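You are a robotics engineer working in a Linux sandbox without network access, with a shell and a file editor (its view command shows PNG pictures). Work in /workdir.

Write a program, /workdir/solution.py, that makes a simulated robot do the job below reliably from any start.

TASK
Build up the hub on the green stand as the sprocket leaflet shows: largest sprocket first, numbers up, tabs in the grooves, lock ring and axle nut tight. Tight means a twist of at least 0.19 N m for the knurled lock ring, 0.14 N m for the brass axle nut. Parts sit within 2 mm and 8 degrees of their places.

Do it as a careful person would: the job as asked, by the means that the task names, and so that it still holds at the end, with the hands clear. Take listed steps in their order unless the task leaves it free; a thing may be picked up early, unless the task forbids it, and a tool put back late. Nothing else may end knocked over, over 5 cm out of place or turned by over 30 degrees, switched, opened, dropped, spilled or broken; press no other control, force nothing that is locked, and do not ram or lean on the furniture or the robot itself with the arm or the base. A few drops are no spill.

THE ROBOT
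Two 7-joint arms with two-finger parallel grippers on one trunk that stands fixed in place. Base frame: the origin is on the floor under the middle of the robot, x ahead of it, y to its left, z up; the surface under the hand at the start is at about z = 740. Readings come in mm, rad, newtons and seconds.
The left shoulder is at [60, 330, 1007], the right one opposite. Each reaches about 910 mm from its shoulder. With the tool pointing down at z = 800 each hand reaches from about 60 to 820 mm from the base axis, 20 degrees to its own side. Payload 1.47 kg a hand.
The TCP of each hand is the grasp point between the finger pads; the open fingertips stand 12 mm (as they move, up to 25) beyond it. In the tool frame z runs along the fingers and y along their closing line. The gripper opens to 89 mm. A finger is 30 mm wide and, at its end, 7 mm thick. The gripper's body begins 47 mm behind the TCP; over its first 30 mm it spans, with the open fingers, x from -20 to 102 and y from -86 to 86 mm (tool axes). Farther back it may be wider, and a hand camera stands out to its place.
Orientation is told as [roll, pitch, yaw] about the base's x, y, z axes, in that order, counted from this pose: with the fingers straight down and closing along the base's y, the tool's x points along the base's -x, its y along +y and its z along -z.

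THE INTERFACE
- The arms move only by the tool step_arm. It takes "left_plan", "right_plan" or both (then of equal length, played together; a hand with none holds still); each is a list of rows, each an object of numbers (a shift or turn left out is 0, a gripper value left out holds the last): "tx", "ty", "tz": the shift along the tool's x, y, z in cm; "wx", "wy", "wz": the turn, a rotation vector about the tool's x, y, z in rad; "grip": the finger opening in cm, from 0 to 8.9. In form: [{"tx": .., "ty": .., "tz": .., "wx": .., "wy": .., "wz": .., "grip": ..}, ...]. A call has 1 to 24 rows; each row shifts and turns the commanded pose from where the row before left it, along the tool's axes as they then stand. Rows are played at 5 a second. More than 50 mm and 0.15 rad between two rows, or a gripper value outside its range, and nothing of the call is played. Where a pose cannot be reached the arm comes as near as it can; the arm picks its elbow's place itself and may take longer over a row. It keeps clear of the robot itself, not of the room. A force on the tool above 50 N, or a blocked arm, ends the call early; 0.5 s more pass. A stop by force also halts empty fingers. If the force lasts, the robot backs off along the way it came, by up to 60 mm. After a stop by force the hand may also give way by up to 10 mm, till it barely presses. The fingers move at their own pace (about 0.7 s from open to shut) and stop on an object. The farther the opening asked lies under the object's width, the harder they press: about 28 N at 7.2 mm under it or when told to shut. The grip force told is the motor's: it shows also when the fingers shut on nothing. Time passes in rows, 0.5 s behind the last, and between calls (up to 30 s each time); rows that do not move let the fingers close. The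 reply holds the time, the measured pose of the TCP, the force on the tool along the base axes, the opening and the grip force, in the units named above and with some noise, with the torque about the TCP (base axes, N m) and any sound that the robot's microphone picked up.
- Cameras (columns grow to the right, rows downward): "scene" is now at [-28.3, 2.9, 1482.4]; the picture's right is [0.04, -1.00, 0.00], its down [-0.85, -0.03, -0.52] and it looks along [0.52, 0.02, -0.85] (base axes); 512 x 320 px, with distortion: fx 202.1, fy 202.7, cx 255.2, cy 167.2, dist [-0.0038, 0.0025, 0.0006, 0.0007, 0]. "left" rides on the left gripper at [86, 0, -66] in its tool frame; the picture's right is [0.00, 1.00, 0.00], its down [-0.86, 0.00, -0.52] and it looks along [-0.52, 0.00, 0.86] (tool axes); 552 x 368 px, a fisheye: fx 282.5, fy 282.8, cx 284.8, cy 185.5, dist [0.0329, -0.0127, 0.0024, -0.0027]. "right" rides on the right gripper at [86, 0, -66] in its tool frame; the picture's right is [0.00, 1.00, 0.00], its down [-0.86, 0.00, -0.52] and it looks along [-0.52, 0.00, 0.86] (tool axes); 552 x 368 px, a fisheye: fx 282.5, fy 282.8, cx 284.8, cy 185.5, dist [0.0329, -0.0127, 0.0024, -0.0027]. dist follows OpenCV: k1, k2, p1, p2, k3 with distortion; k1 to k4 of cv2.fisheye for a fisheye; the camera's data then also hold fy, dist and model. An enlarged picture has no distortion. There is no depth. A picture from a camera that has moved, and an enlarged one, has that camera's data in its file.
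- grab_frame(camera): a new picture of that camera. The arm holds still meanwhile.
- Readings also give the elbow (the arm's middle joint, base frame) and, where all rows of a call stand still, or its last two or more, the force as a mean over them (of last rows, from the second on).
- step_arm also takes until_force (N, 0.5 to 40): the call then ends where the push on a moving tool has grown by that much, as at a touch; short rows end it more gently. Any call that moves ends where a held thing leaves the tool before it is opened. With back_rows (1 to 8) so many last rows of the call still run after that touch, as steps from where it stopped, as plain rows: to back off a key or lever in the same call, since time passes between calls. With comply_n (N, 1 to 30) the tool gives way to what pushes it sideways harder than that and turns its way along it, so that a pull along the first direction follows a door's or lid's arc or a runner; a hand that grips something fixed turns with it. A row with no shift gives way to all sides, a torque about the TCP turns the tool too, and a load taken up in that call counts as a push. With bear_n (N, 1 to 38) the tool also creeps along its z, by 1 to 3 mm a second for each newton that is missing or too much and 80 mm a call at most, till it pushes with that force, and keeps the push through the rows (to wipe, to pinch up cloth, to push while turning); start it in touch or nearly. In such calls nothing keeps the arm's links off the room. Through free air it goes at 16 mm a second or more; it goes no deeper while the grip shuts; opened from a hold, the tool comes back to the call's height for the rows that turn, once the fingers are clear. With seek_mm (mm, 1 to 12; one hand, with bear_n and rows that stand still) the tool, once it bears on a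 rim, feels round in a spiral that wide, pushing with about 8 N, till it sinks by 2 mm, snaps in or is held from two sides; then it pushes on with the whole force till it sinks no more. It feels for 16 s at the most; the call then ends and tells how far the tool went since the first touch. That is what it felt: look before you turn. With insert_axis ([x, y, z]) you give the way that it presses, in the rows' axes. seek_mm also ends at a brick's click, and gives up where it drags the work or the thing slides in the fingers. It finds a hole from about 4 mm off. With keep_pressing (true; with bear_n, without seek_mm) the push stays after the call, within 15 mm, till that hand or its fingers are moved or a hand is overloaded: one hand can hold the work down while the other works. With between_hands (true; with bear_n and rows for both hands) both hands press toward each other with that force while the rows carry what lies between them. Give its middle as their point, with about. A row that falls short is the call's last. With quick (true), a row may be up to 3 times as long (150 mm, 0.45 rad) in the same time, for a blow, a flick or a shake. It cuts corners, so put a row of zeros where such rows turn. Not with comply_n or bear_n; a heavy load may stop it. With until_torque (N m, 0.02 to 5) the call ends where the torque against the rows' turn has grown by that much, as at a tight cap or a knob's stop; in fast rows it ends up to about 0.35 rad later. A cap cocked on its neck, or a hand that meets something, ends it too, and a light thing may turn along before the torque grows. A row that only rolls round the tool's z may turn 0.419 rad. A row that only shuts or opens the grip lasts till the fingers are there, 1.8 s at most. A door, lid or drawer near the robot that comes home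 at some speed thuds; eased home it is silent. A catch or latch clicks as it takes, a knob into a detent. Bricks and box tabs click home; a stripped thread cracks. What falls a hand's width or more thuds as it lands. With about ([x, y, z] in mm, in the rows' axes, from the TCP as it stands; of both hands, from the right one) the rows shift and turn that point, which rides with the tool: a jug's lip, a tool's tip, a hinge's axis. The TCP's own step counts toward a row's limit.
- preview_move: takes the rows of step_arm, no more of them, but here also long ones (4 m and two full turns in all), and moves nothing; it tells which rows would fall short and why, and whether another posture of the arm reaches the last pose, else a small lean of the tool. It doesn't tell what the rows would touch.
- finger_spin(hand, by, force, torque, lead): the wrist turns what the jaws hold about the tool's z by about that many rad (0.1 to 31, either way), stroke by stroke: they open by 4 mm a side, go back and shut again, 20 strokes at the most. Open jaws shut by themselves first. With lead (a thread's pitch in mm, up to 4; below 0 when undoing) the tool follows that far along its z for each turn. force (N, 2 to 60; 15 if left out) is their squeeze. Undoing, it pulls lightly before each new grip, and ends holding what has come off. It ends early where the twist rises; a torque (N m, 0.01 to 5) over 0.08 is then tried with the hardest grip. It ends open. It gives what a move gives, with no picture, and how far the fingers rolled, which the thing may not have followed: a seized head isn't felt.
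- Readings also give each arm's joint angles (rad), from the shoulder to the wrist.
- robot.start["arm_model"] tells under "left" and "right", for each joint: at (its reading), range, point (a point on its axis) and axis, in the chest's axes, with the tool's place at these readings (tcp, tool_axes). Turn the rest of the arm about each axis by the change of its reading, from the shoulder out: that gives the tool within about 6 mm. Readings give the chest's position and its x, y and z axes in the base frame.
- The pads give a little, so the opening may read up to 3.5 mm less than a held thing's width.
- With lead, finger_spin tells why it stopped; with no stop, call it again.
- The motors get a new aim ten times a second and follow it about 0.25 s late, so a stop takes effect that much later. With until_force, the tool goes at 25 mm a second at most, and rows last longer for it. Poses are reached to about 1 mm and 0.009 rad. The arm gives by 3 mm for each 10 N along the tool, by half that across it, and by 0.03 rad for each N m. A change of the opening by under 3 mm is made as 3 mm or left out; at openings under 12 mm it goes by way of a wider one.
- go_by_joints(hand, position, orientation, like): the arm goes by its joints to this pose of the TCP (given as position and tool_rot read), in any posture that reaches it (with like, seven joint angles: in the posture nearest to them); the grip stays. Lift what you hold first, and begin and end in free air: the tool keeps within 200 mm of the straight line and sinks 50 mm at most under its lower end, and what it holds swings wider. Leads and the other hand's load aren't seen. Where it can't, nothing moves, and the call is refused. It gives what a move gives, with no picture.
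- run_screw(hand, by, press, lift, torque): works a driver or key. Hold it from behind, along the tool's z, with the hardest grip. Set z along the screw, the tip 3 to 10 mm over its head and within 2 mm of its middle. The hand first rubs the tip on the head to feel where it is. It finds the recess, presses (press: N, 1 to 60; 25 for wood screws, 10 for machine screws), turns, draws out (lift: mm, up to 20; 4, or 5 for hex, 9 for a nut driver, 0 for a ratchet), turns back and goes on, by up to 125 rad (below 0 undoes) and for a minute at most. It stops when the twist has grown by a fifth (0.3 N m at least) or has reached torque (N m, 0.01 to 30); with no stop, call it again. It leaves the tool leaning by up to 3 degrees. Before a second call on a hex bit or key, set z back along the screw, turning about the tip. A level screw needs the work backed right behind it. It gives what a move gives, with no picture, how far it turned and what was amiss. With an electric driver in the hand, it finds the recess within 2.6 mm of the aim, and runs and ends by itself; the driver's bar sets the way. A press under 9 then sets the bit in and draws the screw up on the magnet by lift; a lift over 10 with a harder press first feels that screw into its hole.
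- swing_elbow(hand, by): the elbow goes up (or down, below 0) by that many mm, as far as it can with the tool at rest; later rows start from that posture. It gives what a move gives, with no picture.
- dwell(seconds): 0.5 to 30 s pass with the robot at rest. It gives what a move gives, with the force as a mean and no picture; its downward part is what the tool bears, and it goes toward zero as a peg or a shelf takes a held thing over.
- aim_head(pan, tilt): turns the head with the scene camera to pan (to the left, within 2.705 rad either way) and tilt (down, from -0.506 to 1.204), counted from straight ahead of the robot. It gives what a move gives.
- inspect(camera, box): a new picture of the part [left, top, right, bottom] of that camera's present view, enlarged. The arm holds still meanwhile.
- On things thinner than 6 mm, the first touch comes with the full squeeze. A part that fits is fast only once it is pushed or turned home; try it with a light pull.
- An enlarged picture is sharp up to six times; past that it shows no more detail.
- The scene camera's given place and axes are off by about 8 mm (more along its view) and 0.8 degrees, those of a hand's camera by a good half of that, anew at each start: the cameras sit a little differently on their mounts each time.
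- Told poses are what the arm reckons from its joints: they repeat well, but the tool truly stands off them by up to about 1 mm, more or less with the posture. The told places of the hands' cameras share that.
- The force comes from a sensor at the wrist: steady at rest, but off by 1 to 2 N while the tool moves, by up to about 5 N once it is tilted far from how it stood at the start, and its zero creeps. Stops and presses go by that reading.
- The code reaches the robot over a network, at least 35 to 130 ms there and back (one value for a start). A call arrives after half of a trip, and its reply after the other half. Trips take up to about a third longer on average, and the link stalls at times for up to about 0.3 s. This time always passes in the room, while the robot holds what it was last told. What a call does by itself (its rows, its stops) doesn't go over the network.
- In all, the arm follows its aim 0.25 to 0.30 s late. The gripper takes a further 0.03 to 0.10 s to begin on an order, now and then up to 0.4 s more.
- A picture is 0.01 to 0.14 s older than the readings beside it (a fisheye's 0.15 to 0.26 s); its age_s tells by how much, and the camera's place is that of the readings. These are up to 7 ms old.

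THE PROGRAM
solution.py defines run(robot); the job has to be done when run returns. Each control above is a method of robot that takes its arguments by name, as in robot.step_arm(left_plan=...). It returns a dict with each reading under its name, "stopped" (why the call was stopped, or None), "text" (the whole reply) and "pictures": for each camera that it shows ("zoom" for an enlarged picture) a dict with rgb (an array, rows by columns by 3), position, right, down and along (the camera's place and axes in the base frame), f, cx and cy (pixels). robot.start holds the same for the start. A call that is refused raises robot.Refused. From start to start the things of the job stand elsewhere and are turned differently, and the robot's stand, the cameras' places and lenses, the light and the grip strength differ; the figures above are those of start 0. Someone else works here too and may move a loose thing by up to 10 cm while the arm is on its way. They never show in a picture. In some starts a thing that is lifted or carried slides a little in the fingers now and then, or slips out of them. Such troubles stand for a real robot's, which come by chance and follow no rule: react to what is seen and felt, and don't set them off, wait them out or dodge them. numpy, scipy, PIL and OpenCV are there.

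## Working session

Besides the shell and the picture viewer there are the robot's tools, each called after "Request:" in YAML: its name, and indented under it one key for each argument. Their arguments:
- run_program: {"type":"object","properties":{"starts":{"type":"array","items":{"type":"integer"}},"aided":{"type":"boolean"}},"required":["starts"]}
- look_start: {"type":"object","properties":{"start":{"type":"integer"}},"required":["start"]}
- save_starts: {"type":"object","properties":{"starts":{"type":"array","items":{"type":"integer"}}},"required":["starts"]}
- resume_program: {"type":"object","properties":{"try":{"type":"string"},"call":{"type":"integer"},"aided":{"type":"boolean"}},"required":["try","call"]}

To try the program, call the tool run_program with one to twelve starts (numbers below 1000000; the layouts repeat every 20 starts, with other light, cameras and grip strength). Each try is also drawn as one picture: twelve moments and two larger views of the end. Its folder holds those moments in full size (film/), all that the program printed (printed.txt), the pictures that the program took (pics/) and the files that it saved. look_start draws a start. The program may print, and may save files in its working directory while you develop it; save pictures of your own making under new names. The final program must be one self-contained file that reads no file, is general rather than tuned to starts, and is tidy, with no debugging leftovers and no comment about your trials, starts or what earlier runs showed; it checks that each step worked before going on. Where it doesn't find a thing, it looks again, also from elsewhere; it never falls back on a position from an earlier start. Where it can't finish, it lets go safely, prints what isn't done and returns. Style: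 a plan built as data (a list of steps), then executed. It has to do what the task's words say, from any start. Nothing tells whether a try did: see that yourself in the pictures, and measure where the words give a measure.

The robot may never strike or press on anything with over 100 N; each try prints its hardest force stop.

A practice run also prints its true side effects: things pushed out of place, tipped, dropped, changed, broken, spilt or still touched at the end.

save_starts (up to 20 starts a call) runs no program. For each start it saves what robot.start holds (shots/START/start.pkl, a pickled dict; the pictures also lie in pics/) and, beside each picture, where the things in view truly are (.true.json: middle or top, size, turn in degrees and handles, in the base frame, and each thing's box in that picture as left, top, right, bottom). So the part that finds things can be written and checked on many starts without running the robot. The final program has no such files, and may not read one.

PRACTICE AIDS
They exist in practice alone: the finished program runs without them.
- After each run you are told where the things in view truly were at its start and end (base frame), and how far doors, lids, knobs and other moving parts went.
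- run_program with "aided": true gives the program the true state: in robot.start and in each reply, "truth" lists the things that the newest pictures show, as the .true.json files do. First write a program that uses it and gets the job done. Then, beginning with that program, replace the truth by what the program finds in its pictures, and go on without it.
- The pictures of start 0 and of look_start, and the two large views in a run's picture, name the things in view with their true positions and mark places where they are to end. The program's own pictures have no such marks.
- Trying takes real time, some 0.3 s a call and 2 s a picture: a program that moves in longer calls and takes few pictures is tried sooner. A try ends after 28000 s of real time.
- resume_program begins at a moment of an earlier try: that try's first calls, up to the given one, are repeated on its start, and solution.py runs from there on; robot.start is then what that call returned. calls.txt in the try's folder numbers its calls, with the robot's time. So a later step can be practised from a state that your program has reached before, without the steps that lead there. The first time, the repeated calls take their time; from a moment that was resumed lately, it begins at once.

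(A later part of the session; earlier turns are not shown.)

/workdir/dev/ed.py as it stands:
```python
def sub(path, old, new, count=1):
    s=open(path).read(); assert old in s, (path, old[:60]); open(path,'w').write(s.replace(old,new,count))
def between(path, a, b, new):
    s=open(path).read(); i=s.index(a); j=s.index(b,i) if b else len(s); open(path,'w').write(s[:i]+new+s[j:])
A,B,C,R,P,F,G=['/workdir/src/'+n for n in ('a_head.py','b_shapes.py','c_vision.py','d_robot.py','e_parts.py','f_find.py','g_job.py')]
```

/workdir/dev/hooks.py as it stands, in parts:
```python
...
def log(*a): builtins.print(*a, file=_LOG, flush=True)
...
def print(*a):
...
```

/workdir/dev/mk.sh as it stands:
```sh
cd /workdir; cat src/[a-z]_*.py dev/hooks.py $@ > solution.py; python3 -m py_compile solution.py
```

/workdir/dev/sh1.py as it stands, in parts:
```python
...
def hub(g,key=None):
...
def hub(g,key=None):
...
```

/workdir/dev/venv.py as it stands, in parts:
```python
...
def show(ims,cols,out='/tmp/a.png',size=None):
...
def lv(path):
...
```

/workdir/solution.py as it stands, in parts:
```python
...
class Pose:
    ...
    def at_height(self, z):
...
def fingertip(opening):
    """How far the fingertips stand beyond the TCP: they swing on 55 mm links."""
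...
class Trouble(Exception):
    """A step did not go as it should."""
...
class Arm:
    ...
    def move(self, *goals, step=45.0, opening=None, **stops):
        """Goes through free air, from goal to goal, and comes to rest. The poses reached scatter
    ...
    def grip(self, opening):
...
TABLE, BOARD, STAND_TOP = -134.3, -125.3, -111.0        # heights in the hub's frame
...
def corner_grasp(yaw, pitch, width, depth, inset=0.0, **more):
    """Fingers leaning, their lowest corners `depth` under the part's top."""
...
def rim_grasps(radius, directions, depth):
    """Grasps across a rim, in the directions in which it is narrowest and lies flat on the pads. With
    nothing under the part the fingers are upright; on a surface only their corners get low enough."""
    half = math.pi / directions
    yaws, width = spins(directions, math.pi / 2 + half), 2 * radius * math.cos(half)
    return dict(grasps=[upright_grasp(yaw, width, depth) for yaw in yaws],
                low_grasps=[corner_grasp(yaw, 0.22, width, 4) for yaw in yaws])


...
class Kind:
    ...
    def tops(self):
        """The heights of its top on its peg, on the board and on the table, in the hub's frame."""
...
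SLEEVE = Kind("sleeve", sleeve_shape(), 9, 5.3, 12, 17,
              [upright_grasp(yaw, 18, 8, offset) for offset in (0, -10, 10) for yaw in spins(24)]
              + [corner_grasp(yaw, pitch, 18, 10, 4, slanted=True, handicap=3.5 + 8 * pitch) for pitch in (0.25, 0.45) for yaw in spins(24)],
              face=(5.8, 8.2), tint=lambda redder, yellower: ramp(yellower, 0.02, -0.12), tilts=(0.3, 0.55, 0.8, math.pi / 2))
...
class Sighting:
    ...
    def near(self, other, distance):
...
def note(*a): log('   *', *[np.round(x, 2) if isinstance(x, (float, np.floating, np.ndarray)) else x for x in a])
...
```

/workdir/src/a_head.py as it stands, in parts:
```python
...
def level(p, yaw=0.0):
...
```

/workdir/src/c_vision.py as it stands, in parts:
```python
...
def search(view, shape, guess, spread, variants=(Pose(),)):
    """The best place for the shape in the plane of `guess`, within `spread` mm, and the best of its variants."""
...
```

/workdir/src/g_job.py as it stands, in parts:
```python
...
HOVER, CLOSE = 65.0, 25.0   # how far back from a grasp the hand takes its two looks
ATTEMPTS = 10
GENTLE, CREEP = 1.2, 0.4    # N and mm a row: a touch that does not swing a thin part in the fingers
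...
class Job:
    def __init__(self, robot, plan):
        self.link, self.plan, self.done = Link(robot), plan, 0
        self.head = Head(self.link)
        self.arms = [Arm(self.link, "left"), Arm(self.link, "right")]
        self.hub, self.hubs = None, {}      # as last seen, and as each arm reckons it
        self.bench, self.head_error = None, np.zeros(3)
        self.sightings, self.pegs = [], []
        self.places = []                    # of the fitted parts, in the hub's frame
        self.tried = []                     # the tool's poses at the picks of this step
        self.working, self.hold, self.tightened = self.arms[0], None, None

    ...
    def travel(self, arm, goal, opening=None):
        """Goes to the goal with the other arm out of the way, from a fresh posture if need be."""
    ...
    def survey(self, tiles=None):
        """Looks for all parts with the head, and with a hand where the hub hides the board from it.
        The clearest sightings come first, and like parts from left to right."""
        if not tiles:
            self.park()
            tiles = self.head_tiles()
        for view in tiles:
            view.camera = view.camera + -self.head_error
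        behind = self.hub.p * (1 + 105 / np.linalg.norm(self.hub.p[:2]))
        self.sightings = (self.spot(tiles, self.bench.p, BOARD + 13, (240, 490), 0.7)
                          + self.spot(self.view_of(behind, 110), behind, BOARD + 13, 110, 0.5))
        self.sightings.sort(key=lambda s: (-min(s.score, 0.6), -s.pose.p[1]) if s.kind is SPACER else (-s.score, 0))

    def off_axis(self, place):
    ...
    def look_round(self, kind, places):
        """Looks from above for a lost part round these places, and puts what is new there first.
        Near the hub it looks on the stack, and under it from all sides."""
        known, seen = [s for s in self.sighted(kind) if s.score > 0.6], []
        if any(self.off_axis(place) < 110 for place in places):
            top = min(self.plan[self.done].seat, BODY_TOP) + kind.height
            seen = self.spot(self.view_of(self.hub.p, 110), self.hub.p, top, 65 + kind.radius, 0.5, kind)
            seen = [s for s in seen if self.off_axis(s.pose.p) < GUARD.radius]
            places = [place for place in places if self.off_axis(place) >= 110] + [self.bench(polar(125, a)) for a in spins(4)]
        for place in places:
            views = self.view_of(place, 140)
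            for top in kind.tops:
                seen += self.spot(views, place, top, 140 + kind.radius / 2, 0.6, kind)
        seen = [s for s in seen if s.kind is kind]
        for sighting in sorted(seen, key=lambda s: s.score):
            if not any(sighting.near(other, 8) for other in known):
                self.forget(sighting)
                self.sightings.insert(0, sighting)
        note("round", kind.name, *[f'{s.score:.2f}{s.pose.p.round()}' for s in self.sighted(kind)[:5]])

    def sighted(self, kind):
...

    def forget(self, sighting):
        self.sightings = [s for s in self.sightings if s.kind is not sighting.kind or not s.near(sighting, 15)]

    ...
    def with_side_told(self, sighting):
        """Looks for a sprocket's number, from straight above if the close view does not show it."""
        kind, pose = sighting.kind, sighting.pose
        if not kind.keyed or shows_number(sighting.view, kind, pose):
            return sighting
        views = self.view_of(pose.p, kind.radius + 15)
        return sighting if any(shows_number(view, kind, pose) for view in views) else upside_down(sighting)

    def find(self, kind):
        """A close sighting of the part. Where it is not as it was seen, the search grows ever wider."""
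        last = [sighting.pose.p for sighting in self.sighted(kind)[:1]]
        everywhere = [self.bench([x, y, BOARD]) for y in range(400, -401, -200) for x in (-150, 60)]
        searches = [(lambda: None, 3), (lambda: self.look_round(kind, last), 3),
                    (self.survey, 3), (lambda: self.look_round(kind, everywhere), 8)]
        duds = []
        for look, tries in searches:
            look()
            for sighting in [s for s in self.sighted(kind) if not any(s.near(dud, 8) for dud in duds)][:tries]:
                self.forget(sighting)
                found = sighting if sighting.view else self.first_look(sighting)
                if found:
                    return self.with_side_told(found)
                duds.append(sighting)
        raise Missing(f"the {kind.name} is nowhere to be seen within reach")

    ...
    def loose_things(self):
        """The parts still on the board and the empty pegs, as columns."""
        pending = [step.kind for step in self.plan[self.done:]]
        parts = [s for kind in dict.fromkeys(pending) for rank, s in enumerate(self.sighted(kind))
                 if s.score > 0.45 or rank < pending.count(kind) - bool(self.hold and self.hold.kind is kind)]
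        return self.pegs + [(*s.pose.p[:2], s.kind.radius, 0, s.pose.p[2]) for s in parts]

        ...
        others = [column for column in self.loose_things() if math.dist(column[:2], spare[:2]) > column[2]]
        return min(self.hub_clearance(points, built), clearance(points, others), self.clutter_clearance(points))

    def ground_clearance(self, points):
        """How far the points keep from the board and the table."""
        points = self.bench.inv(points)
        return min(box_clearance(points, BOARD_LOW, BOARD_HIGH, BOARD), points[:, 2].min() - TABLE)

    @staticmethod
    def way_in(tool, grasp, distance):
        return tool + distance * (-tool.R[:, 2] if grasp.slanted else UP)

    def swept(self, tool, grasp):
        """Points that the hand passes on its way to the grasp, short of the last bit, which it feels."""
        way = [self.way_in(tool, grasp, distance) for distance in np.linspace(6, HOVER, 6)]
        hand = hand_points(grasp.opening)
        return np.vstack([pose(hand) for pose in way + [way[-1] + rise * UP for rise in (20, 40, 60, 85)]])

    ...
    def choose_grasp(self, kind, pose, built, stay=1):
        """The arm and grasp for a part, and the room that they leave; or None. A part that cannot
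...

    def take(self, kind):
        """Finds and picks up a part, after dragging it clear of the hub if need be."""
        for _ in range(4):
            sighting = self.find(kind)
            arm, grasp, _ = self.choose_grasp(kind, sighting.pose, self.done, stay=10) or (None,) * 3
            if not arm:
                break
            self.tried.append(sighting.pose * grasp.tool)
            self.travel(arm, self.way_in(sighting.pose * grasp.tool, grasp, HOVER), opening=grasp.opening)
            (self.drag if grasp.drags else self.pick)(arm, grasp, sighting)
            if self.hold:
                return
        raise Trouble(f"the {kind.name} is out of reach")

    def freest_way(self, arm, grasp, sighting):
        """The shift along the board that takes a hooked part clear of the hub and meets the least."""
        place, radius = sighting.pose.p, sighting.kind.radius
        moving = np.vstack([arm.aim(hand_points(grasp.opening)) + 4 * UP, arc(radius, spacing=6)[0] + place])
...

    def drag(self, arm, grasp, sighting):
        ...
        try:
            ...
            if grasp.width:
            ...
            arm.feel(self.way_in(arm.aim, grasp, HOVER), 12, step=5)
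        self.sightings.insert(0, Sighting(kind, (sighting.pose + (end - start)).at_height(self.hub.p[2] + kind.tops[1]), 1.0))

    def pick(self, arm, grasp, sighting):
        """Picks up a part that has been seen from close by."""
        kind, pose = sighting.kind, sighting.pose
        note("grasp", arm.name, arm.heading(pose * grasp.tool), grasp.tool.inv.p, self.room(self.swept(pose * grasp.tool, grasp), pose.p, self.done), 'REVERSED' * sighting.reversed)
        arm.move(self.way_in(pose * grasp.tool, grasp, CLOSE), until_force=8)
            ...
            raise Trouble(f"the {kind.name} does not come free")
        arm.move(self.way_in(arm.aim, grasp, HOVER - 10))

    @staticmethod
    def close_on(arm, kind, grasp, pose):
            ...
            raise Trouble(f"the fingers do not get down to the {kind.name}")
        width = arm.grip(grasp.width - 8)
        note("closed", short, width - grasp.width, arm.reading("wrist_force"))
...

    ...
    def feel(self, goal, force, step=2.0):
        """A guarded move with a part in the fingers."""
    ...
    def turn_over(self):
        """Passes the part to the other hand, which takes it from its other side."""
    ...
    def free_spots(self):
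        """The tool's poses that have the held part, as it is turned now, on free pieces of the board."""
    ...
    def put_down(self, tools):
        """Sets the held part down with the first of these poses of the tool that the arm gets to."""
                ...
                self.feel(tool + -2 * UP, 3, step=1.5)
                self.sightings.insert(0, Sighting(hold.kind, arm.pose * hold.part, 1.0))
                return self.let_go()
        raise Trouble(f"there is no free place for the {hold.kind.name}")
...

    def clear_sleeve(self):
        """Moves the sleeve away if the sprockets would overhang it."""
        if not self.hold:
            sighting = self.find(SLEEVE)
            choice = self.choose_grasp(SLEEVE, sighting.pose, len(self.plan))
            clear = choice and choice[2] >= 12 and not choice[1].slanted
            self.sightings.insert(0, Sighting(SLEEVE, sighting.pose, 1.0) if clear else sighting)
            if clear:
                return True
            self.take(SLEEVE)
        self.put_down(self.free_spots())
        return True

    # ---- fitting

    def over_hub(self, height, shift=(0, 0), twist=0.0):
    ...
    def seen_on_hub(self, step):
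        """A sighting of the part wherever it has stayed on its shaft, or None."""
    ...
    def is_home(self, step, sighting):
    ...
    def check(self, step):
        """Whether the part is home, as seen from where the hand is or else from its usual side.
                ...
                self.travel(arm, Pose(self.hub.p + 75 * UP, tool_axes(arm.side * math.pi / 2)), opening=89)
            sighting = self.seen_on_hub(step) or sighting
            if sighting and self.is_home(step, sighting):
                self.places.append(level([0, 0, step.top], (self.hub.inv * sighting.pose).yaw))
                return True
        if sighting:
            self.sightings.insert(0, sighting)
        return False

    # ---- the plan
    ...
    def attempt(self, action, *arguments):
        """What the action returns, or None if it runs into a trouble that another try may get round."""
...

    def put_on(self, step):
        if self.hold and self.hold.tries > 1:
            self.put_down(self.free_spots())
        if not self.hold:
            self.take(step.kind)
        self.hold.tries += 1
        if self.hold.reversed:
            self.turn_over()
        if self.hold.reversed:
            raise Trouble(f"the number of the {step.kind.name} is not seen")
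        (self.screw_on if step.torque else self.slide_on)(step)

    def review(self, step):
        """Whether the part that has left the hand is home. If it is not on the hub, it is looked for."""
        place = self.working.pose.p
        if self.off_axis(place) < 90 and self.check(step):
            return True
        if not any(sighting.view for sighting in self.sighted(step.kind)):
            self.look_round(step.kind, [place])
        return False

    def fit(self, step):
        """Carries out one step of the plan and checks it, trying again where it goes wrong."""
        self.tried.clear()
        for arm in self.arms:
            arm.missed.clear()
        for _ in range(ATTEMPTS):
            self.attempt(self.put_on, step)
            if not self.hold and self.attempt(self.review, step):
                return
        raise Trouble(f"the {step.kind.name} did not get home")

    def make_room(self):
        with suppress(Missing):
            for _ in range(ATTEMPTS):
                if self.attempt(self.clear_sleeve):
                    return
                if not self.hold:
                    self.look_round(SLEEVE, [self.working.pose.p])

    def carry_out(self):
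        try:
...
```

Request:
run_program:
  starts: [3,2]
  aided: true

```text
start 3: the program ran to its end; ended at 399 s after 282 calls; force stops 0; side effects: none; picture: runs/042_start3/film.png
truly, at the start (base frame, mm): spoke guard middle [568.0, 270.0, 762.0], turned -90.0 degrees; twenty-eight-tooth sprocket middle [572.0, 120.0, 762.0], turned -90.0 degrees; spacer ring middle [352.0, 181.0, 760.0], turned -90.0 degrees; twenty-four-tooth sprocket middle [575.0, -340.0, 762.0], turned -90.0 degrees; spacer ring middle [358.0, 111.0, 760.0], turned -90.0 degrees; twenty-one-tooth sprocket middle [410.0, 265.0, 762.0], turned -90.0 degrees; spacer ring middle [358.0, 41.0, 760.0], turned -90.0 degrees; nineteen-tooth sprocket middle [585.0, -210.0, 762.0], turned -90.0 degrees; spacer ring middle [358.0, -123.0, 760.0], turned -90.0 degrees; seventeen-tooth sprocket middle [445.0, 139.0, 762.0], turned -90.0 degrees; spacer ring middle [365.0, -190.0, 760.0], turned -90.0 degrees; fifteen-tooth sprocket middle [485.0, -191.0, 762.0], turned -90.0 degrees; spacer ring middle [368.0, -258.0, 760.0], turned -90.0 degrees; thirteen-tooth sprocket middle [362.0, -41.0, 762.0], turned -90.0 degrees; spacer ring middle [380.0, -326.0, 760.0], turned -90.0 degrees; twelve-tooth sprocket middle [468.0, -286.0, 762.0], turned -90.0 degrees
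truly, at the end (base frame, mm): spoke guard middle [568.0, 270.0, 762.0], turned -90.0 degrees; twenty-eight-tooth sprocket middle [572.0, 120.0, 762.0], turned -90.0 degrees; spacer ring middle [352.0, 182.0, 760.0], turned -90.0 degrees; twenty-four-tooth sprocket middle [575.0, -340.0, 762.0], turned -90.0 degrees; spacer ring middle [358.0, 112.0, 760.0], turned -90.0 degrees; twenty-one-tooth sprocket middle [410.0, 265.0, 762.0], turned -90.0 degrees; spacer ring middle [358.0, 42.0, 760.0], turned -90.0 degrees; nineteen-tooth sprocket middle [585.0, -210.0, 762.0], turned -90.0 degrees; spacer ring middle [358.0, -122.0, 760.0], turned -90.0 degrees; seventeen-tooth sprocket middle [445.0, 139.0, 762.0], turned -90.0 degrees; spacer ring middle [365.0, -190.0, 760.0], turned -90.0 degrees; fifteen-tooth sprocket middle [578.0, -86.0, 750.0], turned -105.0 degrees; spacer ring middle [368.0, -258.0, 760.0], turned -90.0 degrees; thirteen-tooth sprocket middle [362.0, -41.0, 762.0], turned -90.0 degrees; spacer ring middle [380.0, -326.0, 760.0], turned -90.0 degrees; twelve-tooth sprocket middle [468.0, -286.0, 762.0], turned -90.0 degrees

start 2: the program ran to its end; ended at 453 s after 347 calls; force stops 0; side effects: none; picture: runs/042_start2/film.png
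truly, at the start (base frame, mm): spoke guard middle [518.0, 320.0, 762.0], turned -90.0 degrees; twenty-eight-tooth sprocket middle [522.0, 170.0, 762.0], turned -90.0 degrees; spacer ring middle [302.0, 231.0, 760.0], turned -90.0 degrees; twenty-four-tooth sprocket middle [525.0, -290.0, 762.0], turned -90.0 degrees; spacer ring middle [308.0, 161.0, 760.0], turned -90.0 degrees; twenty-one-tooth sprocket middle [360.0, 315.0, 762.0], turned -90.0 degrees; spacer ring middle [308.0, 91.0, 760.0], turned -90.0 degrees; nineteen-tooth sprocket middle [535.0, -160.0, 762.0], turned -90.0 degrees; spacer ring middle [308.0, -73.0, 760.0], turned -90.0 degrees; seventeen-tooth sprocket middle [395.0, 189.0, 762.0], turned -90.0 degrees; spacer ring middle [315.0, -141.0, 760.0], turned -90.0 degrees; fifteen-tooth sprocket middle [435.0, -141.0, 762.0], turned -90.0 degrees; spacer ring middle [318.0, -209.0, 760.0], turned -90.0 degrees; thirteen-tooth sprocket middle [312.0, 9.0, 762.0], turned -90.0 degrees; spacer ring middle [330.0, -277.0, 760.0], turned -90.0 degrees; twelve-tooth sprocket middle [418.0, -236.0, 762.0], turned -90.0 degrees
truly, at the end (base frame, mm): spoke guard middle [518.0, 320.0, 762.0], turned -90.0 degrees; twenty-eight-tooth sprocket middle [522.0, 170.0, 762.0], turned -90.0 degrees; spacer ring middle [450.0, 115.0, 750.0], turned -117.0 degrees; twenty-four-tooth sprocket middle [525.0, -290.0, 762.0], turned -90.0 degrees; spacer ring middle [308.0, 161.0, 760.0], turned -90.0 degrees; twenty-one-tooth sprocket middle [360.0, 315.0, 762.0], turned -90.0 degrees; spacer ring middle [308.0, 91.0, 760.0], turned -90.0 degrees; nineteen-tooth sprocket middle [535.0, -160.0, 762.0], turned -90.0 degrees; spacer ring middle [308.0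, -73.0, 760.0], turned -90.0 degrees; seventeen-tooth sprocket middle [395.0, 189.0, 762.0], turned -90.0 degrees; spacer ring middle [315.0, -140.0, 760.0], turned -90.0 degrees; fifteen-tooth sprocket middle [435.0, -141.0, 762.0], turned -90.0 degrees; spacer ring middle [318.0, -208.0, 760.0], turned -90.0 degrees; thirteen-tooth sprocket middle [312.0, 9.0, 762.0], turned -90.0 degrees; spacer ring middle [330.0, -276.0, 760.0], turned -90.0 degrees; twelve-tooth sprocket middle [561.0, -45.0, 750.0], turned -112.0 degrees
```

```bash
cd /workdir; for s in 3 2; do grep -h "EXP\|LOST\|LAID" runs/042_start$s/log.txt | sed -E 's/  +/ /g; s/\[ /[/g' | cut -c4-80 | sort -s -k2,2 -k4,4n -k3,3n | awk '{printf "%s | ", $0; if (NR%2==0) print ""}' | sed 's/EXP //g'; echo; done
```

```text
15 0.14 0 NO [-1.75 0.3 -7.79 4.9 6.1 -8.19 0.1 ] | 15 0.14 0 OK [-1.76 0. 0.11 1.5 2.5 0.11 26.8 ] | 
15 0.14 0 OK [-1.43 0.4 0.11 1.5 5.8 0.11 27.6 ] | 15 0.22 0 OK [-1.51 0.2 0.11 1.6 2.9 0.11 27.1 ] | 
15 0.22 0 NO [-1.98 0.3 0.11 2. 3.3 -8.19 0. ] | 15 0.22 0 OK [-1.49 0.1 0.11 1.6 2.9 0.11 27.3 ] | 
15 0.32 0 NO [-1.72 0.2 -7.49 4.5 5.9 -8.19 0. ] | 15 0.32 0 NO [-1.9 0. -7.49 4.9 -0.1 -7.79 0.1 ] | 
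15 0.14 2.5 OK [-2.14 3.3 0.11 1.9 3.6 0.11 27.1 ] | 15 0.14 2.5 OK [-2.1 3.6 0.11 1.7 5.4 0.11 27.5 ] | 
15 0.14 2.5 NO [-1.68 3.2 -0.59 1.8 5. -8.19 0. ] | 15 0.22 2.5 OK [-1.81 2.7 0.11 1.6 7.1 0.11 27.4 ] | 
15 0.22 2.5 OK [-1.93 3.5 0.11 1.9 3.3 0.11 26.8 ] | 15 0.22 2.5 NO [-1.84 3.1 -6.79 4.9 3.2 -8.49 0.1 ] | 
15 0.32 2.5 NO [-1.72 3.3 -11.09 5.2 1.2 -7.79 0. ] | 15 0.32 2.5 OK [-1.59 4.9 0.11 2.1 6. 0.11 26.9 ] | 
15 0.14 5 OK [-2.16 6.7 0.11 1.8 10.3 0.11 27.1 ] | 15 0.14 5 NO [-1.83 4.3 -0.89 1. 8.2 -7.79 0.2 ] | 
15 0.14 5 NO [-1.73 10.4 -0.89 1. 9.5 -9.79 0. ] | 15 0.22 5 OK [-1.72 7.7 0.11 2.1 11.7 0.11 27.5 ] | 
15 0.22 5 OK [-2.09 8.1 0.11 2.1 11.2 0.11 26.9 ] | 15 0.32 5 OK [-2.01 6.7 0.11 1.9 6.3 0.11 27.1 ] | 
15 0.32 5 NO [-2.15 7.5 0.11 2. 9.5 -7.79 0.5 ] | LAID [112.62 -43.49 -123.05] 0.0 | 

12 0.14 0 OK [-1.5 0.4 0.54 1. 1.5 0.54 20.4 ] | 12 0.14 0 OK [-1.47 0.3 0.54 1. 5.3 0.54 21.8 ] | 
12 0.14 0 OK [-1.82 -0.3 0.54 1.3 2.1 0.54 22.1 ] | 12 0.22 0 OK [-1.42 0.3 0.54 1.2 3.5 0.54 21.9 ] | 
12 0.22 0 NO [-1.31 -0.1 -7.86 3.1 4.6 -8.36 0.1 ] | 12 0.22 0 OK [-1.61 -0.3 0.54 1.1 2.4 0.54 21.4 ] | 
12 0.32 0 NO [-1.18 0.3 -7.66 3.4 5.1 -7.86 0.1 ] | 12 0.32 0 NO [-1.44 -0.1 -7.66 3.3 5.2 -7.86 0. ] | 
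12 0.32 0 NO [-1.86 0.2 -7.86 3.7 5.6 -8.36 0. ] | 12 0.14 2.5 OK [-2.02 3.5 0.54 1.6 7.5 0.54 21.6 ] | 
12 0.14 2.5 OK [-1.49 2.8 0.54 1.1 8.5 0.54 25.2 ] | 12 0.14 2.5 OK [-1.66 3.5 0.54 1.2 4.4 0.54 21.7 ] | 
12 0.22 2.5 OK [-1.37 3.8 0.54 1.2 4.5 0.54 21.9 ] | 12 0.22 2.5 OK [-1.41 3.6 0.54 1. 6. 0.54 22.3 ] | 
12 0.22 2.5 NO [-1.23 3. -8.36 4. 1.3 -8.36 0. ] | 12 0.32 2.5 NO [-1.62 3.5 -8.86 3.8 1.2 -8.86 0.1 ] | 
12 0.32 2.5 OK [-1.66 2.4 0.54 1.3 8. 0.54 21.8 ] | 12 0.32 2.5 NO [-1.62 3.1 0.54 1.3 6.2 -8.86 0. ] | 
12 0.14 5 NO [-1.4 5. -1.66 1. 11.8 -11.46 0.1 ] | 12 0.14 5 OK [-1.76 8.4 0.54 1.7 5.5 0.54 20.9 ] | 
12 0.14 5 OK [-1.74 7.9 0.54 1.4 10.6 0.54 25.4 ] | 12 0.22 5 OK [-1.43 8.6 0.54 1.1 13.4 0.54 22. ] | 
12 0.22 5 OK [-1.76 7.7 0.54 1.8 10.8 0.54 20.8 ] | 12 0.22 5 NO [-1.54 8. -1.16 2.1 9.6 -8.36 0. ] | 
12 0.32 5 OK [-1.52 8.4 0.54 1.4 7.6 0.54 22.2 ] | 12 0.32 5 OK [-2.07 6.6 0.54 2.1 5.3 0.54 20.6 ] | 
12 0.32 5 NO [-1.54 8.1 0.54 1.5 9.2 -8.86 0.1 ] | LAID [111.51 -44.68 -122.83] 0.0 | 
LAID [15.9 107.6 -121.08] 0.0 | 
```

```bash
cd /workdir && ls -l --time-style=full-iso runs/042_start2 | awk '{print $7,$9}' | sort | sed -n '2p;12p;30p;$p'; ls -l --time-style=full-iso runs/042_start2/pics | awk '{print $7,$9}' | sort | sed -n '2p;$p'; ls -ld --time-style=full-iso runs/04* solution.py | awk '{print $7,$9}'; uptime; ps aux --sort=-%cpu | head -4 | cut -c1-150
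```

```text
00:00:00.000000000 calls.txt
00:52:19.689927517 h009.pkl
01:01:26.179047017 v162.pkl
01:13:37.543709336 film
00:00:00.000000000 000_left.json
00:00:00.000000000 390_zoom.png
23:55:14.491510969 runs/040_start2
23:55:54.519512657 runs/040_start5
00:16:26.831564634 runs/041_start4
00:37:12.247617164 runs/041_start5
01:13:37.687709342 runs/042_start2
01:12:52.971707456 runs/042_start3
00:51:28.019653259 solution.py
 01:40:13 up 23:55,  0 users,  load average: 0.05, 0.01, 0.00
USER       PID %CPU %MEM    VSZ   RSS TTY      STAT START   TIME COMMAND
root         1  0.3  0.3  66048 14108 ?        S<Ll Jan01   5:00 /process_api --firecracker-init --addr 0.0.0.0:2024 --max-ws-buffer-size 32768 --bloc
root     12197  0.0  0.0      0     0 ?        R    00:52   0:00 [kworker/1:0-events]
```

```bash
cd /workdir && cat > /tmp/e3.py <<'EOF'
exec(open('/workdir/dev/ed.py').read())
sub(P,"corner_grasp(yaw, 0.22, width, 4)","corner_grasp(yaw, 0.16, width, 4)")
sub(G,"ATTEMPTS = 10","ATTEMPTS = 14")
s=open(G).read().replace("self.pegs","self.obstacles"); open(G,'w').write(s)
sub(G,"        self.sightings, self.obstacles = [], []\n","        self.sightings = []                 # in the order in which they are to be tried\n        self.obstacles = []                 # empty pegs and whatever the fingers have met, as columns\n")
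sub(G,'"""The parts still on the board and the empty pegs, as columns."""','"""The parts still on the board and the other obstacles there, as columns."""')
sub(G,'''        """Looks for all parts with the head, and with a hand where the hub hides the board from it.
        The clearest sightings come first, and like parts from left to right."""''','''        """Looks for all parts with the head, and with a hand where the hub hides the board from it."""''')
sub(G,'''        self.sightings.sort(key=lambda s: (-min''','''        self.sort_sightings()

    def sort_sightings(self):
        """Keeps those of the parts still to be fitted: the clearest first, and like parts from left to right."""
        pending = [step.kind for step in self.plan[self.done:]]
        self.sightings = [sighting for sighting in self.sightings if sighting.kind in pending]
        self.sightings.sort(key=lambda s: (-min''')
sub(G,'''                pending = [step.kind for step in self.plan[self.done:]]
                self.sightings = [s for s in self.sightings if s.kind in pending]
''','''                self.sort_sightings()
''')
between(G,"        seen = [s for s in seen if s.kind is kind]\n",'        note("round"','''        fresh = []
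        for sighting in sorted(seen, key=lambda s: -s.score):
            if sighting.kind is kind and not any(sighting.near(other, 15) for other in known + fresh):
                self.forget(sighting)
                fresh.append(sighting)
        self.sightings = fresh + self.sightings
''')
sub(G,'''    def forget(self, sighting):''','''    def remember(self, kind, pose, view=None):
        """Notes where a part has just been seen or put, as the first place to look for it."""
        self.sightings.insert(0, Sighting(kind, pose, CERTAIN, view))

    def forget(self, sighting):''')
sub(G,"ATTEMPTS = 14\n","ATTEMPTS = 14\nCERTAIN = 1.0               # the score of a place where a part has just been\n")
sub(G,"searches = [(lambda: None, 3), (lambda: self.look_round(kind, last), 3),","searches = [(lambda: None, 1), (lambda: self.look_round(kind, last), 4),")
between(G,"    def take(self, kind):","    def freest_way",'''    def take(self, sighting):
        """Picks up a part that has been seen from close by, or else drags it clear of the hub."""
        choice = self.choose_grasp(sighting.kind, sighting.pose, self.done, stay=10)
        if not choice:
            raise Trouble(f"the {sighting.kind.name} is out of reach")
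        arm, grasp, _ = choice
        self.remember(sighting.kind, sighting.pose)
        self.tried.append(sighting.pose * grasp.tool)
        self.travel(arm, self.way_in(self.tried[-1], grasp, HOVER), opening=grasp.opening)
        (self.drag if grasp.drags else self.pick)(arm, grasp, sighting)

''')
sub(G,'''        self.sightings.insert(0, Sighting(kind, (sighting.pose + (end - start)).at_height(self.hub.p[2] + kind.tops[1]), 1.0))
''','''        self.forget(sighting)
        self.remember(kind, (sighting.pose + (end - start)).at_height(self.hub.p[2] + BOARD + kind.height))
''')
sub(G,'''        """Picks up a part that has been seen from close by."""
        kind, pose = sighting.kind, sighting.pose
''','''        kind, pose = sighting.kind, sighting.pose
''')
sub(G,'''        arm.move(self.way_in(arm.aim, grasp, HOVER - 10))
''','''        arm.move(self.way_in(arm.aim, grasp, HOVER - 10))
        self.forget(sighting)
''')
between(G,"    @staticmethod\n    def close_on","        width = arm.grip(grasp.width - 8)",'''    def close_on(self, arm, kind, grasp, pose):
        arm.feel(pose * grasp.tool, 3)
        short = (pose.inv * arm.pose).p[2] - grasp.tool.p[2]
        if short > 4:
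            tips = arm.pose([[-8, side * (arm.opening / 2 + 4), fingertip(arm.opening)] for side in (-1, 1)])
            self.obstacles += [(x, y, 10, z - 10, z + 5) for x, y, z in tips]
            raise Trouble(f"the fingers do not get down to the {kind.name}")
''')
sub(G,"                self.sightings.insert(0, Sighting(hold.kind, arm.pose * hold.part, 1.0))\n","                self.remember(hold.kind, arm.pose * hold.part)\n")
between(G,"    def clear_sleeve(self):","    # ---- fitting",'''    def clear_sleeve(self):
        """Moves the sleeve away if the sprockets would overhang it, and tells whether it is clear."""
        if not self.hold:
            sighting = self.find(SLEEVE)
            choice = self.choose_grasp(SLEEVE, sighting.pose, len(self.plan))
            if choice and choice[2] >= 12 and not choice[1].slanted:
                self.remember(SLEEVE, sighting.pose)
                return True
            self.take(sighting)
        if not self.hold:
            return False
        self.put_down(self.free_spots())
        return True

''')
sub(G,"            self.sightings.insert(0, sighting)\n        return False","            self.forget(sighting)\n            self.remember(step.kind, sighting.pose, sighting.view)\n        return False")
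between(G,"    def put_on(self, step):","    def carry_out",'''    def put_on(self, step):
        """Takes the part, anew if this hold on it has failed twice, and puts it on the hub."""
        if self.hold and self.hold.tries > 1:
            self.put_down(self.free_spots())
        if not self.hold:
            self.take(self.find(step.kind))
        if self.hold:
            self.hold.tries += 1
            if self.hold.reversed:
                self.turn_over()
            if self.hold.reversed:
                raise Trouble(f"the number of the {step.kind.name} is not seen")
            (self.screw_on if step.torque else self.slide_on)(step)

    def trace(self, kind, place):
        """Looks for a part that has left the hand at this place, unless it is known where it is."""
        if all(sighting.score < CERTAIN for sighting in self.sighted(kind)):
            self.look_round(kind, [place])

    def review(self, step):
        """Whether the part that has left the hand is home. If it is not on the hub, it is looked for."""
        place = self.working.pose.p
        if self.off_axis(place) < 90 and self.check(step):
            return True
        self.trace(step.kind, place)
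        return False

    def fit(self, step):
        """Carries out one step of the plan and checks it, trying again where it goes wrong."""
        self.tried.clear()
        for arm in self.arms:
            arm.missed.clear()
        for _ in range(ATTEMPTS):
            self.attempt(self.put_on, step)
            if not self.hold and self.attempt(self.review, step):
                return
        raise Trouble(f"the {step.kind.name} did not get home")

    def make_room(self):
        with suppress(Missing):
            for _ in range(ATTEMPTS):
                if self.attempt(self.clear_sleeve):
                    return
                if not self.hold:
                    self.attempt(self.trace, SLEEVE, self.working.pose.p)

''')
EOF
python3 /tmp/e3.py; grep -n "1\.0)" src/g_job.py | cut -c1-120; sh dev/mk.sh dev/t5.py; cat dev/t5.py; python3 -m pyflakes solution.py 2>/dev/null | head
```

```text
86:        for aim in (None, (0.0, 1.0), (0.5, 0.95), (-0.5, 0.95), (0.0, 0.7)):

def side_view(job):
    for arm in job.arms:
        for h in (0.5, 0.0, 1.0, 1.57, 2.2, 3.14):
            R = tool_axes(arm.side * h, -0.55); back = turn(z=arm.side * h) @ [-1, 0, 0]
            T = Pose(job.hub.p + 200 * back + 25 * UP - R @ CAMERA_MOUNT.p, R)
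            if arm.reaches(T) and arm.reaches(T + 100 * UP):
                job.travel(arm, T, opening=89); arm.look(job.hub([0, 0, 2]), 42); note('side view'); job.park(); return

def run(robot):
    job = Job(robot, build_plan()); job.carry_out()
    if job.done == len(job.plan): side_view(job)
```

```bash
cd /workdir && python3 - <<'EOF'
exec(open('/workdir/dev/ed.py').read())
sub(G,'''            sighting = self.seen_on_hub(step) or sighting
            if sighting and self.is_home(step, sighting):
                self.places.append(level([0, 0, step.top], (self.hub.inv * sighting.pose).yaw))
                return True
        if sighting:
            self.forget(sighting)
''','''            sighting = self.seen_on_hub(step) or sighting
            if sighting:
                self.forget(sighting)
                if self.is_home(step, sighting):
                    self.places.append(level([0, 0, step.top], (self.hub.inv * sighting.pose).yaw))
                    return True
        if sighting:
''')
EOF
cat > dev/res.py <<'EOF'
import sys,re,glob,os
for d in sorted(glob.glob(f'/workdir/runs/{sys.argv[1]}_start*')):
    L=open(d+'/log.txt').read().split('\n'); N=[l for l in L if l.startswith('   *')]
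    c=lambda p: sum(bool(re.search(p,l)) for l in N)
    spun=[l for l in N if 'spun' in l]
    print(d.split('/')[-1],'steps',c('====='),'pecks',c(r'\* peck'),'troubles',c('TROUBLE'),'rounds',c(r'\* round'),'unfold',c('UNFOLD'),'hooks',c(r'\* hook'),'giveup',c('GIVING'),'spun',[(re.findall(r'-?\d+\.\d+',l)[0],'T' if 'torque asked' in l else '-') for l in spun])
EOF
sh dev/mk.sh dev/t5.py
```

```text
(no output)
```

Request:
run_program:
  starts: [202,205,208,211]

```text
start 202: the program ran to its end; ended at 1275 s after 604 calls; force stops 0; side effects: none; picture: runs/043_start202/film.png
truly, at the start (base frame, mm): spoke guard middle [518.0, 320.0, 762.0], turned -90.0 degrees; twenty-eight-tooth sprocket middle [522.0, 170.0, 762.0], turned -90.0 degrees; spacer ring middle [302.0, 231.0, 760.0], turned -90.0 degrees; twenty-four-tooth sprocket middle [525.0, -290.0, 762.0], turned -90.0 degrees; spacer ring middle [308.0, 161.0, 760.0], turned -90.0 degrees; twenty-one-tooth sprocket middle [360.0, 315.0, 762.0], turned -90.0 degrees; spacer ring middle [308.0, 91.0, 760.0], turned -90.0 degrees; nineteen-tooth sprocket middle [535.0, -160.0, 762.0], turned -90.0 degrees; spacer ring middle [308.0, -73.0, 760.0], turned -90.0 degrees; seventeen-tooth sprocket middle [395.0, 189.0, 762.0], turned -90.0 degrees; spacer ring middle [315.0, -141.0, 760.0], turned -90.0 degrees; fifteen-tooth sprocket middle [435.0, -141.0, 762.0], turned -90.0 degrees; spacer ring middle [318.0, -209.0, 760.0], turned -90.0 degrees; thirteen-tooth sprocket middle [312.0, 9.0, 762.0], turned -90.0 degrees; spacer ring middle [330.0, -277.0, 760.0], turned -90.0 degrees; twelve-tooth sprocket middle [418.0, -236.0, 762.0], turned -90.0 degrees
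truly, at the end (base frame, mm): spoke guard middle [435.0, 10.0, 838.0], turned -90.0 degrees; twenty-eight-tooth sprocket middle [435.0, 10.0, 840.0], turned -90.0 degrees; spacer ring middle [435.0, 10.0, 842.0], turned -90.0 degrees; twenty-four-tooth sprocket middle [435.0, 10.0, 845.0], turned -90.0 degrees; spacer ring middle [435.0, 10.0, 847.0], turned -90.0 degrees; twenty-one-tooth sprocket middle [435.0, 10.0, 850.0], turned -90.0 degrees; spacer ring middle [435.0, 9.0, 852.0], turned -88.0 degrees; nineteen-tooth sprocket middle [435.0, 10.0, 855.0], turned -90.0 degrees; spacer ring middle [435.0, 9.0, 857.0], turned -90.0 degrees; seventeen-tooth sprocket middle [435.0, 9.0, 859.0], turned -89.0 degrees; spacer ring middle [435.0, 9.0, 862.0], turned -91.0 degrees; fifteen-tooth sprocket middle [435.0, 9.0, 864.0], turned -90.0 degrees; spacer ring middle [435.0, 9.0, 867.0], turned -90.0 degrees; thirteen-tooth sprocket middle [435.0, 9.0, 869.0], turned -90.0 degrees; spacer ring middle [435.0, 9.0, 872.0], turned -91.0 degrees; twelve-tooth sprocket middle [435.0, 9.0, 874.0], turned -90.0 degrees

start 205: the program ran to its end; ended at 1230 s after 555 calls; force stops 0; side effects: none; picture: runs/043_start205/film.png
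truly, at the start (base frame, mm): spoke guard middle [518.0, 220.0, 762.0], turned -90.0 degrees; twenty-eight-tooth sprocket middle [522.0, 70.0, 762.0], turned -90.0 degrees; spacer ring middle [302.0, 131.0, 760.0], turned -90.0 degrees; twenty-four-tooth sprocket middle [525.0, -390.0, 762.0], turned -90.0 degrees; spacer ring middle [308.0, 61.0, 760.0], turned -90.0 degrees; twenty-one-tooth sprocket middle [360.0, 215.0, 762.0], turned -90.0 degrees; spacer ring middle [308.0, -9.0, 760.0], turned -90.0 degrees; nineteen-tooth sprocket middle [535.0, -260.0, 762.0], turned -90.0 degrees; spacer ring middle [308.0, -173.0, 760.0], turned -90.0 degrees; seventeen-tooth sprocket middle [395.0, 89.0, 762.0], turned -90.0 degrees; spacer ring middle [315.0, -241.0, 760.0], turned -90.0 degrees; fifteen-tooth sprocket middle [435.0, -241.0, 762.0], turned -90.0 degrees; spacer ring middle [318.0, -309.0, 760.0], turned -90.0 degrees; thirteen-tooth sprocket middle [312.0, -91.0, 762.0], turned -90.0 degrees; spacer ring middle [330.0, -377.0, 760.0], turned -90.0 degrees; twelve-tooth sprocket middle [418.0, -336.0, 762.0], turned -90.0 degrees
truly, at the end (base frame, mm): spoke guard middle [435.0, -90.0, 838.0], turned -90.0 degrees; twenty-eight-tooth sprocket middle [435.0, -90.0, 840.0], turned -90.0 degrees; spacer ring middle [435.0, -90.0, 842.0], turned -90.0 degrees; twenty-four-tooth sprocket middle [435.0, -90.0, 845.0], turned -90.0 degrees; spacer ring middle [435.0, -91.0, 847.0], turned -88.0 degrees; twenty-one-tooth sprocket middle [435.0, -90.0, 850.0], turned -90.0 degrees; spacer ring middle [435.0, -90.0, 852.0], turned -90.0 degrees; nineteen-tooth sprocket middle [435.0, -90.0, 855.0], turned -90.0 degrees; spacer ring middle [435.0, -90.0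, 857.0], turned -90.0 degrees; seventeen-tooth sprocket middle [435.0, -91.0, 859.0], turned -90.0 degrees; spacer ring middle [435.0, -91.0, 862.0], turned -90.0 degrees; fifteen-tooth sprocket middle [435.0, -91.0, 864.0], turned -90.0 degrees; spacer ring middle [435.0, -90.0, 867.0], turned -90.0 degrees; thirteen-tooth sprocket middle [435.0, -91.0, 869.0], turned -90.0 degrees; spacer ring middle [435.0, -90.0, 872.0], turned -90.0 degrees; twelve-tooth sprocket middle [435.0, -91.0, 874.0], turned -90.0 degrees

start 208: the program ran to its end; ended at 1224 s after 551 calls; force stops 0; side effects: none; picture: runs/043_start208/film.png
truly, at the start (base frame, mm): spoke guard middle [518.0, 370.0, 762.0], turned -90.0 degrees; twenty-eight-tooth sprocket middle [522.0, 220.0, 762.0], turned -90.0 degrees; spacer ring middle [302.0, 281.0, 760.0], turned -90.0 degrees; twenty-four-tooth sprocket middle [525.0, -240.0, 762.0], turned -90.0 degrees; spacer ring middle [308.0, 211.0, 760.0], turned -90.0 degrees; twenty-one-tooth sprocket middle [360.0, 365.0, 762.0], turned -90.0 degrees; spacer ring middle [308.0, 141.0, 760.0], turned -90.0 degrees; nineteen-tooth sprocket middle [535.0, -110.0, 762.0], turned -90.0 degrees; spacer ring middle [308.0, -23.0, 760.0], turned -90.0 degrees; seventeen-tooth sprocket middle [395.0, 239.0, 762.0], turned -90.0 degrees; spacer ring middle [315.0, -91.0, 760.0], turned -90.0 degrees; fifteen-tooth sprocket middle [435.0, -91.0, 762.0], turned -90.0 degrees; spacer ring middle [318.0, -159.0, 760.0], turned -90.0 degrees; thirteen-tooth sprocket middle [312.0, 59.0, 762.0], turned -90.0 degrees; spacer ring middle [330.0, -227.0, 760.0], turned -90.0 degrees; twelve-tooth sprocket middle [418.0, -186.0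, 762.0], turned -90.0 degrees
truly, at the end (base frame, mm): spoke guard middle [435.0, 60.0, 838.0], turned -90.0 degrees; twenty-eight-tooth sprocket middle [435.0, 60.0, 840.0], turned -90.0 degrees; spacer ring middle [435.0, 59.0, 842.0], turned -90.0 degrees; twenty-four-tooth sprocket middle [435.0, 60.0, 845.0], turned -90.0 degrees; spacer ring middle [435.0, 59.0, 847.0], turned -90.0 degrees; twenty-one-tooth sprocket middle [435.0, 60.0, 850.0], turned -90.0 degrees; spacer ring middle [435.0, 59.0, 852.0], turned -90.0 degrees; nineteen-tooth sprocket middle [435.0, 60.0, 855.0], turned -90.0 degrees; spacer ring middle [435.0, 59.0, 857.0], turned -90.0 degrees; seventeen-tooth sprocket middle [435.0, 59.0, 859.0], turned -91.0 degrees; spacer ring middle [435.0, 59.0, 862.0], turned -88.0 degrees; fifteen-tooth sprocket middle [435.0, 59.0, 864.0], turned -91.0 degrees; spacer ring middle [435.0, 59.0, 867.0], turned -90.0 degrees; thirteen-tooth sprocket middle [435.0, 59.0, 869.0], turned -90.0 degrees; spacer ring middle [435.0, 59.0, 872.0], turned -90.0 degrees; twelve-tooth sprocket middle [435.0, 59.0, 874.0], turned -90.0 degrees

start 211: the program ran to its end; ended at 1275 s after 583 calls; force stops 0; side effects: none; picture: runs/043_start211/film.png
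truly, at the start (base frame, mm): spoke guard middle [618.0, 320.0, 762.0], turned -90.0 degrees; twenty-eight-tooth sprocket middle [622.0, 170.0, 762.0], turned -90.0 degrees; spacer ring middle [402.0, 232.0, 760.0], turned -90.0 degrees; twenty-four-tooth sprocket middle [625.0, -290.0, 762.0], turned -90.0 degrees; spacer ring middle [408.0, 162.0, 760.0], turned -90.0 degrees; twenty-one-tooth sprocket middle [460.0, 315.0, 762.0], turned -90.0 degrees; spacer ring middle [408.0, 92.0, 760.0], turned -90.0 degrees; nineteen-tooth sprocket middle [635.0, -160.0, 762.0], turned -90.0 degrees; spacer ring middle [408.0, -72.0, 760.0], turned -90.0 degrees; seventeen-tooth sprocket middle [495.0, 189.0, 762.0], turned -90.0 degrees; spacer ring middle [415.0, -140.0, 760.0], turned -90.0 degrees; fifteen-tooth sprocket middle [535.0, -141.0, 762.0], turned -90.0 degrees; spacer ring middle [418.0, -208.0, 760.0], turned -90.0 degrees; thirteen-tooth sprocket middle [412.0, 9.0, 762.0], turned -90.0 degrees; spacer ring middle [430.0, -276.0, 760.0], turned -90.0 degrees; twelve-tooth sprocket middle [518.0, -236.0, 762.0], turned -90.0 degrees
truly, at the end (base frame, mm): spoke guard middle [536.0, 10.0, 838.0], turned -91.0 degrees; twenty-eight-tooth sprocket middle [535.0, 10.0, 840.0], turned -91.0 degrees; spacer ring middle [536.0, 10.0, 842.0], turned -90.0 degrees; twenty-four-tooth sprocket middle [535.0, 10.0, 845.0], turned -90.0 degrees; spacer ring middle [536.0, 9.0, 847.0], turned -90.0 degrees; twenty-one-tooth sprocket middle [535.0, 10.0, 850.0], turned -90.0 degrees; spacer ring middle [536.0, 9.0, 852.0], turned -90.0 degrees; nineteen-tooth sprocket middle [535.0, 10.0, 855.0], turned -90.0 degrees; spacer ring middle [535.0, 9.0, 857.0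], turned -90.0 degrees; seventeen-tooth sprocket middle [535.0, 9.0, 859.0], turned -90.0 degrees; spacer ring middle [535.0, 9.0, 862.0], turned -91.0 degrees; fifteen-tooth sprocket middle [535.0, 9.0, 864.0], turned -90.0 degrees; spacer ring middle [535.0, 10.0, 867.0], turned -94.0 degrees; thirteen-tooth sprocket middle [535.0, 9.0, 869.0], turned -90.0 degrees; spacer ring middle [535.0, 9.0, 872.0], turned -90.0 degrees; twelve-tooth sprocket middle [535.0, 9.0, 874.0], turned -90.0 degrees
```

```bash
cd /workdir; python3 dev/res.py 043; python3 dev/drops.py 043 400; ls -ld --time-style=full-iso runs/043* | awk '{print $7,$9}'; cat > /tmp/v.py <<'EOF'
exec(open('dev/venv.py').read())
ims=[lv(sorted(glob.glob(d+'/v*.pkl'))[-1]).rgb for d in sorted(glob.glob('runs/043_start*'))]
show(ims,4,size=400)
EOF
python3 /tmp/v.py
```

```text
043_start202 steps 19 pecks 33 troubles 3 rounds 1 unfold 0 hooks 0 giveup 0 spun [('2.89', 'T'), ('3.06', '-'), ('5.97', '-'), ('6.0', 'T')]
043_start205 steps 19 pecks 30 troubles 0 rounds 0 unfold 0 hooks 0 giveup 0 spun [('2.97', 'T'), ('3.08', '-'), ('6.0', '-'), ('6.33', 'T')]
043_start208 steps 19 pecks 28 troubles 1 rounds 0 unfold 0 hooks 0 giveup 0 spun [('2.86', 'T'), ('3.06', '-'), ('5.97', 'T')]
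043_start211 steps 19 pecks 33 troubles 2 rounds 0 unfold 0 hooks 0 giveup 0 spun [('2.92', 'T'), ('3.11', '-'), ('5.91', 'T')]
## 043_start202
4 spacer ring: !jams on hub! S(1,0.9) 
11 15T: D[] L(763,.00,.81) Gr-1.1r24 C(0,0) S(-0,0.8) 
17 sleeve: !sleeve is no longer! L(750,.78,.01) R L(761,.00,.91) Gl0.5r15 C(0,-1) S(-0,0.9) 
## 043_start205
## 043_start208
10 spacer ring: !slipped out! L(761,.01,.80) Gr-1.8r17 C(-0,-0) S(0,0.7) 
## 043_start211
10 spacer ring: !jams on hub! !jams on hub! L(750,.01,.74) Gr-2.1r16 C(1,-0) S(-0,0.8) 
02:54:38.047964958 runs/043_start202
02:54:42.251965135 runs/043_start205
02:54:42.319965138 runs/043_start208
02:58:10.359973913 runs/043_start211
```

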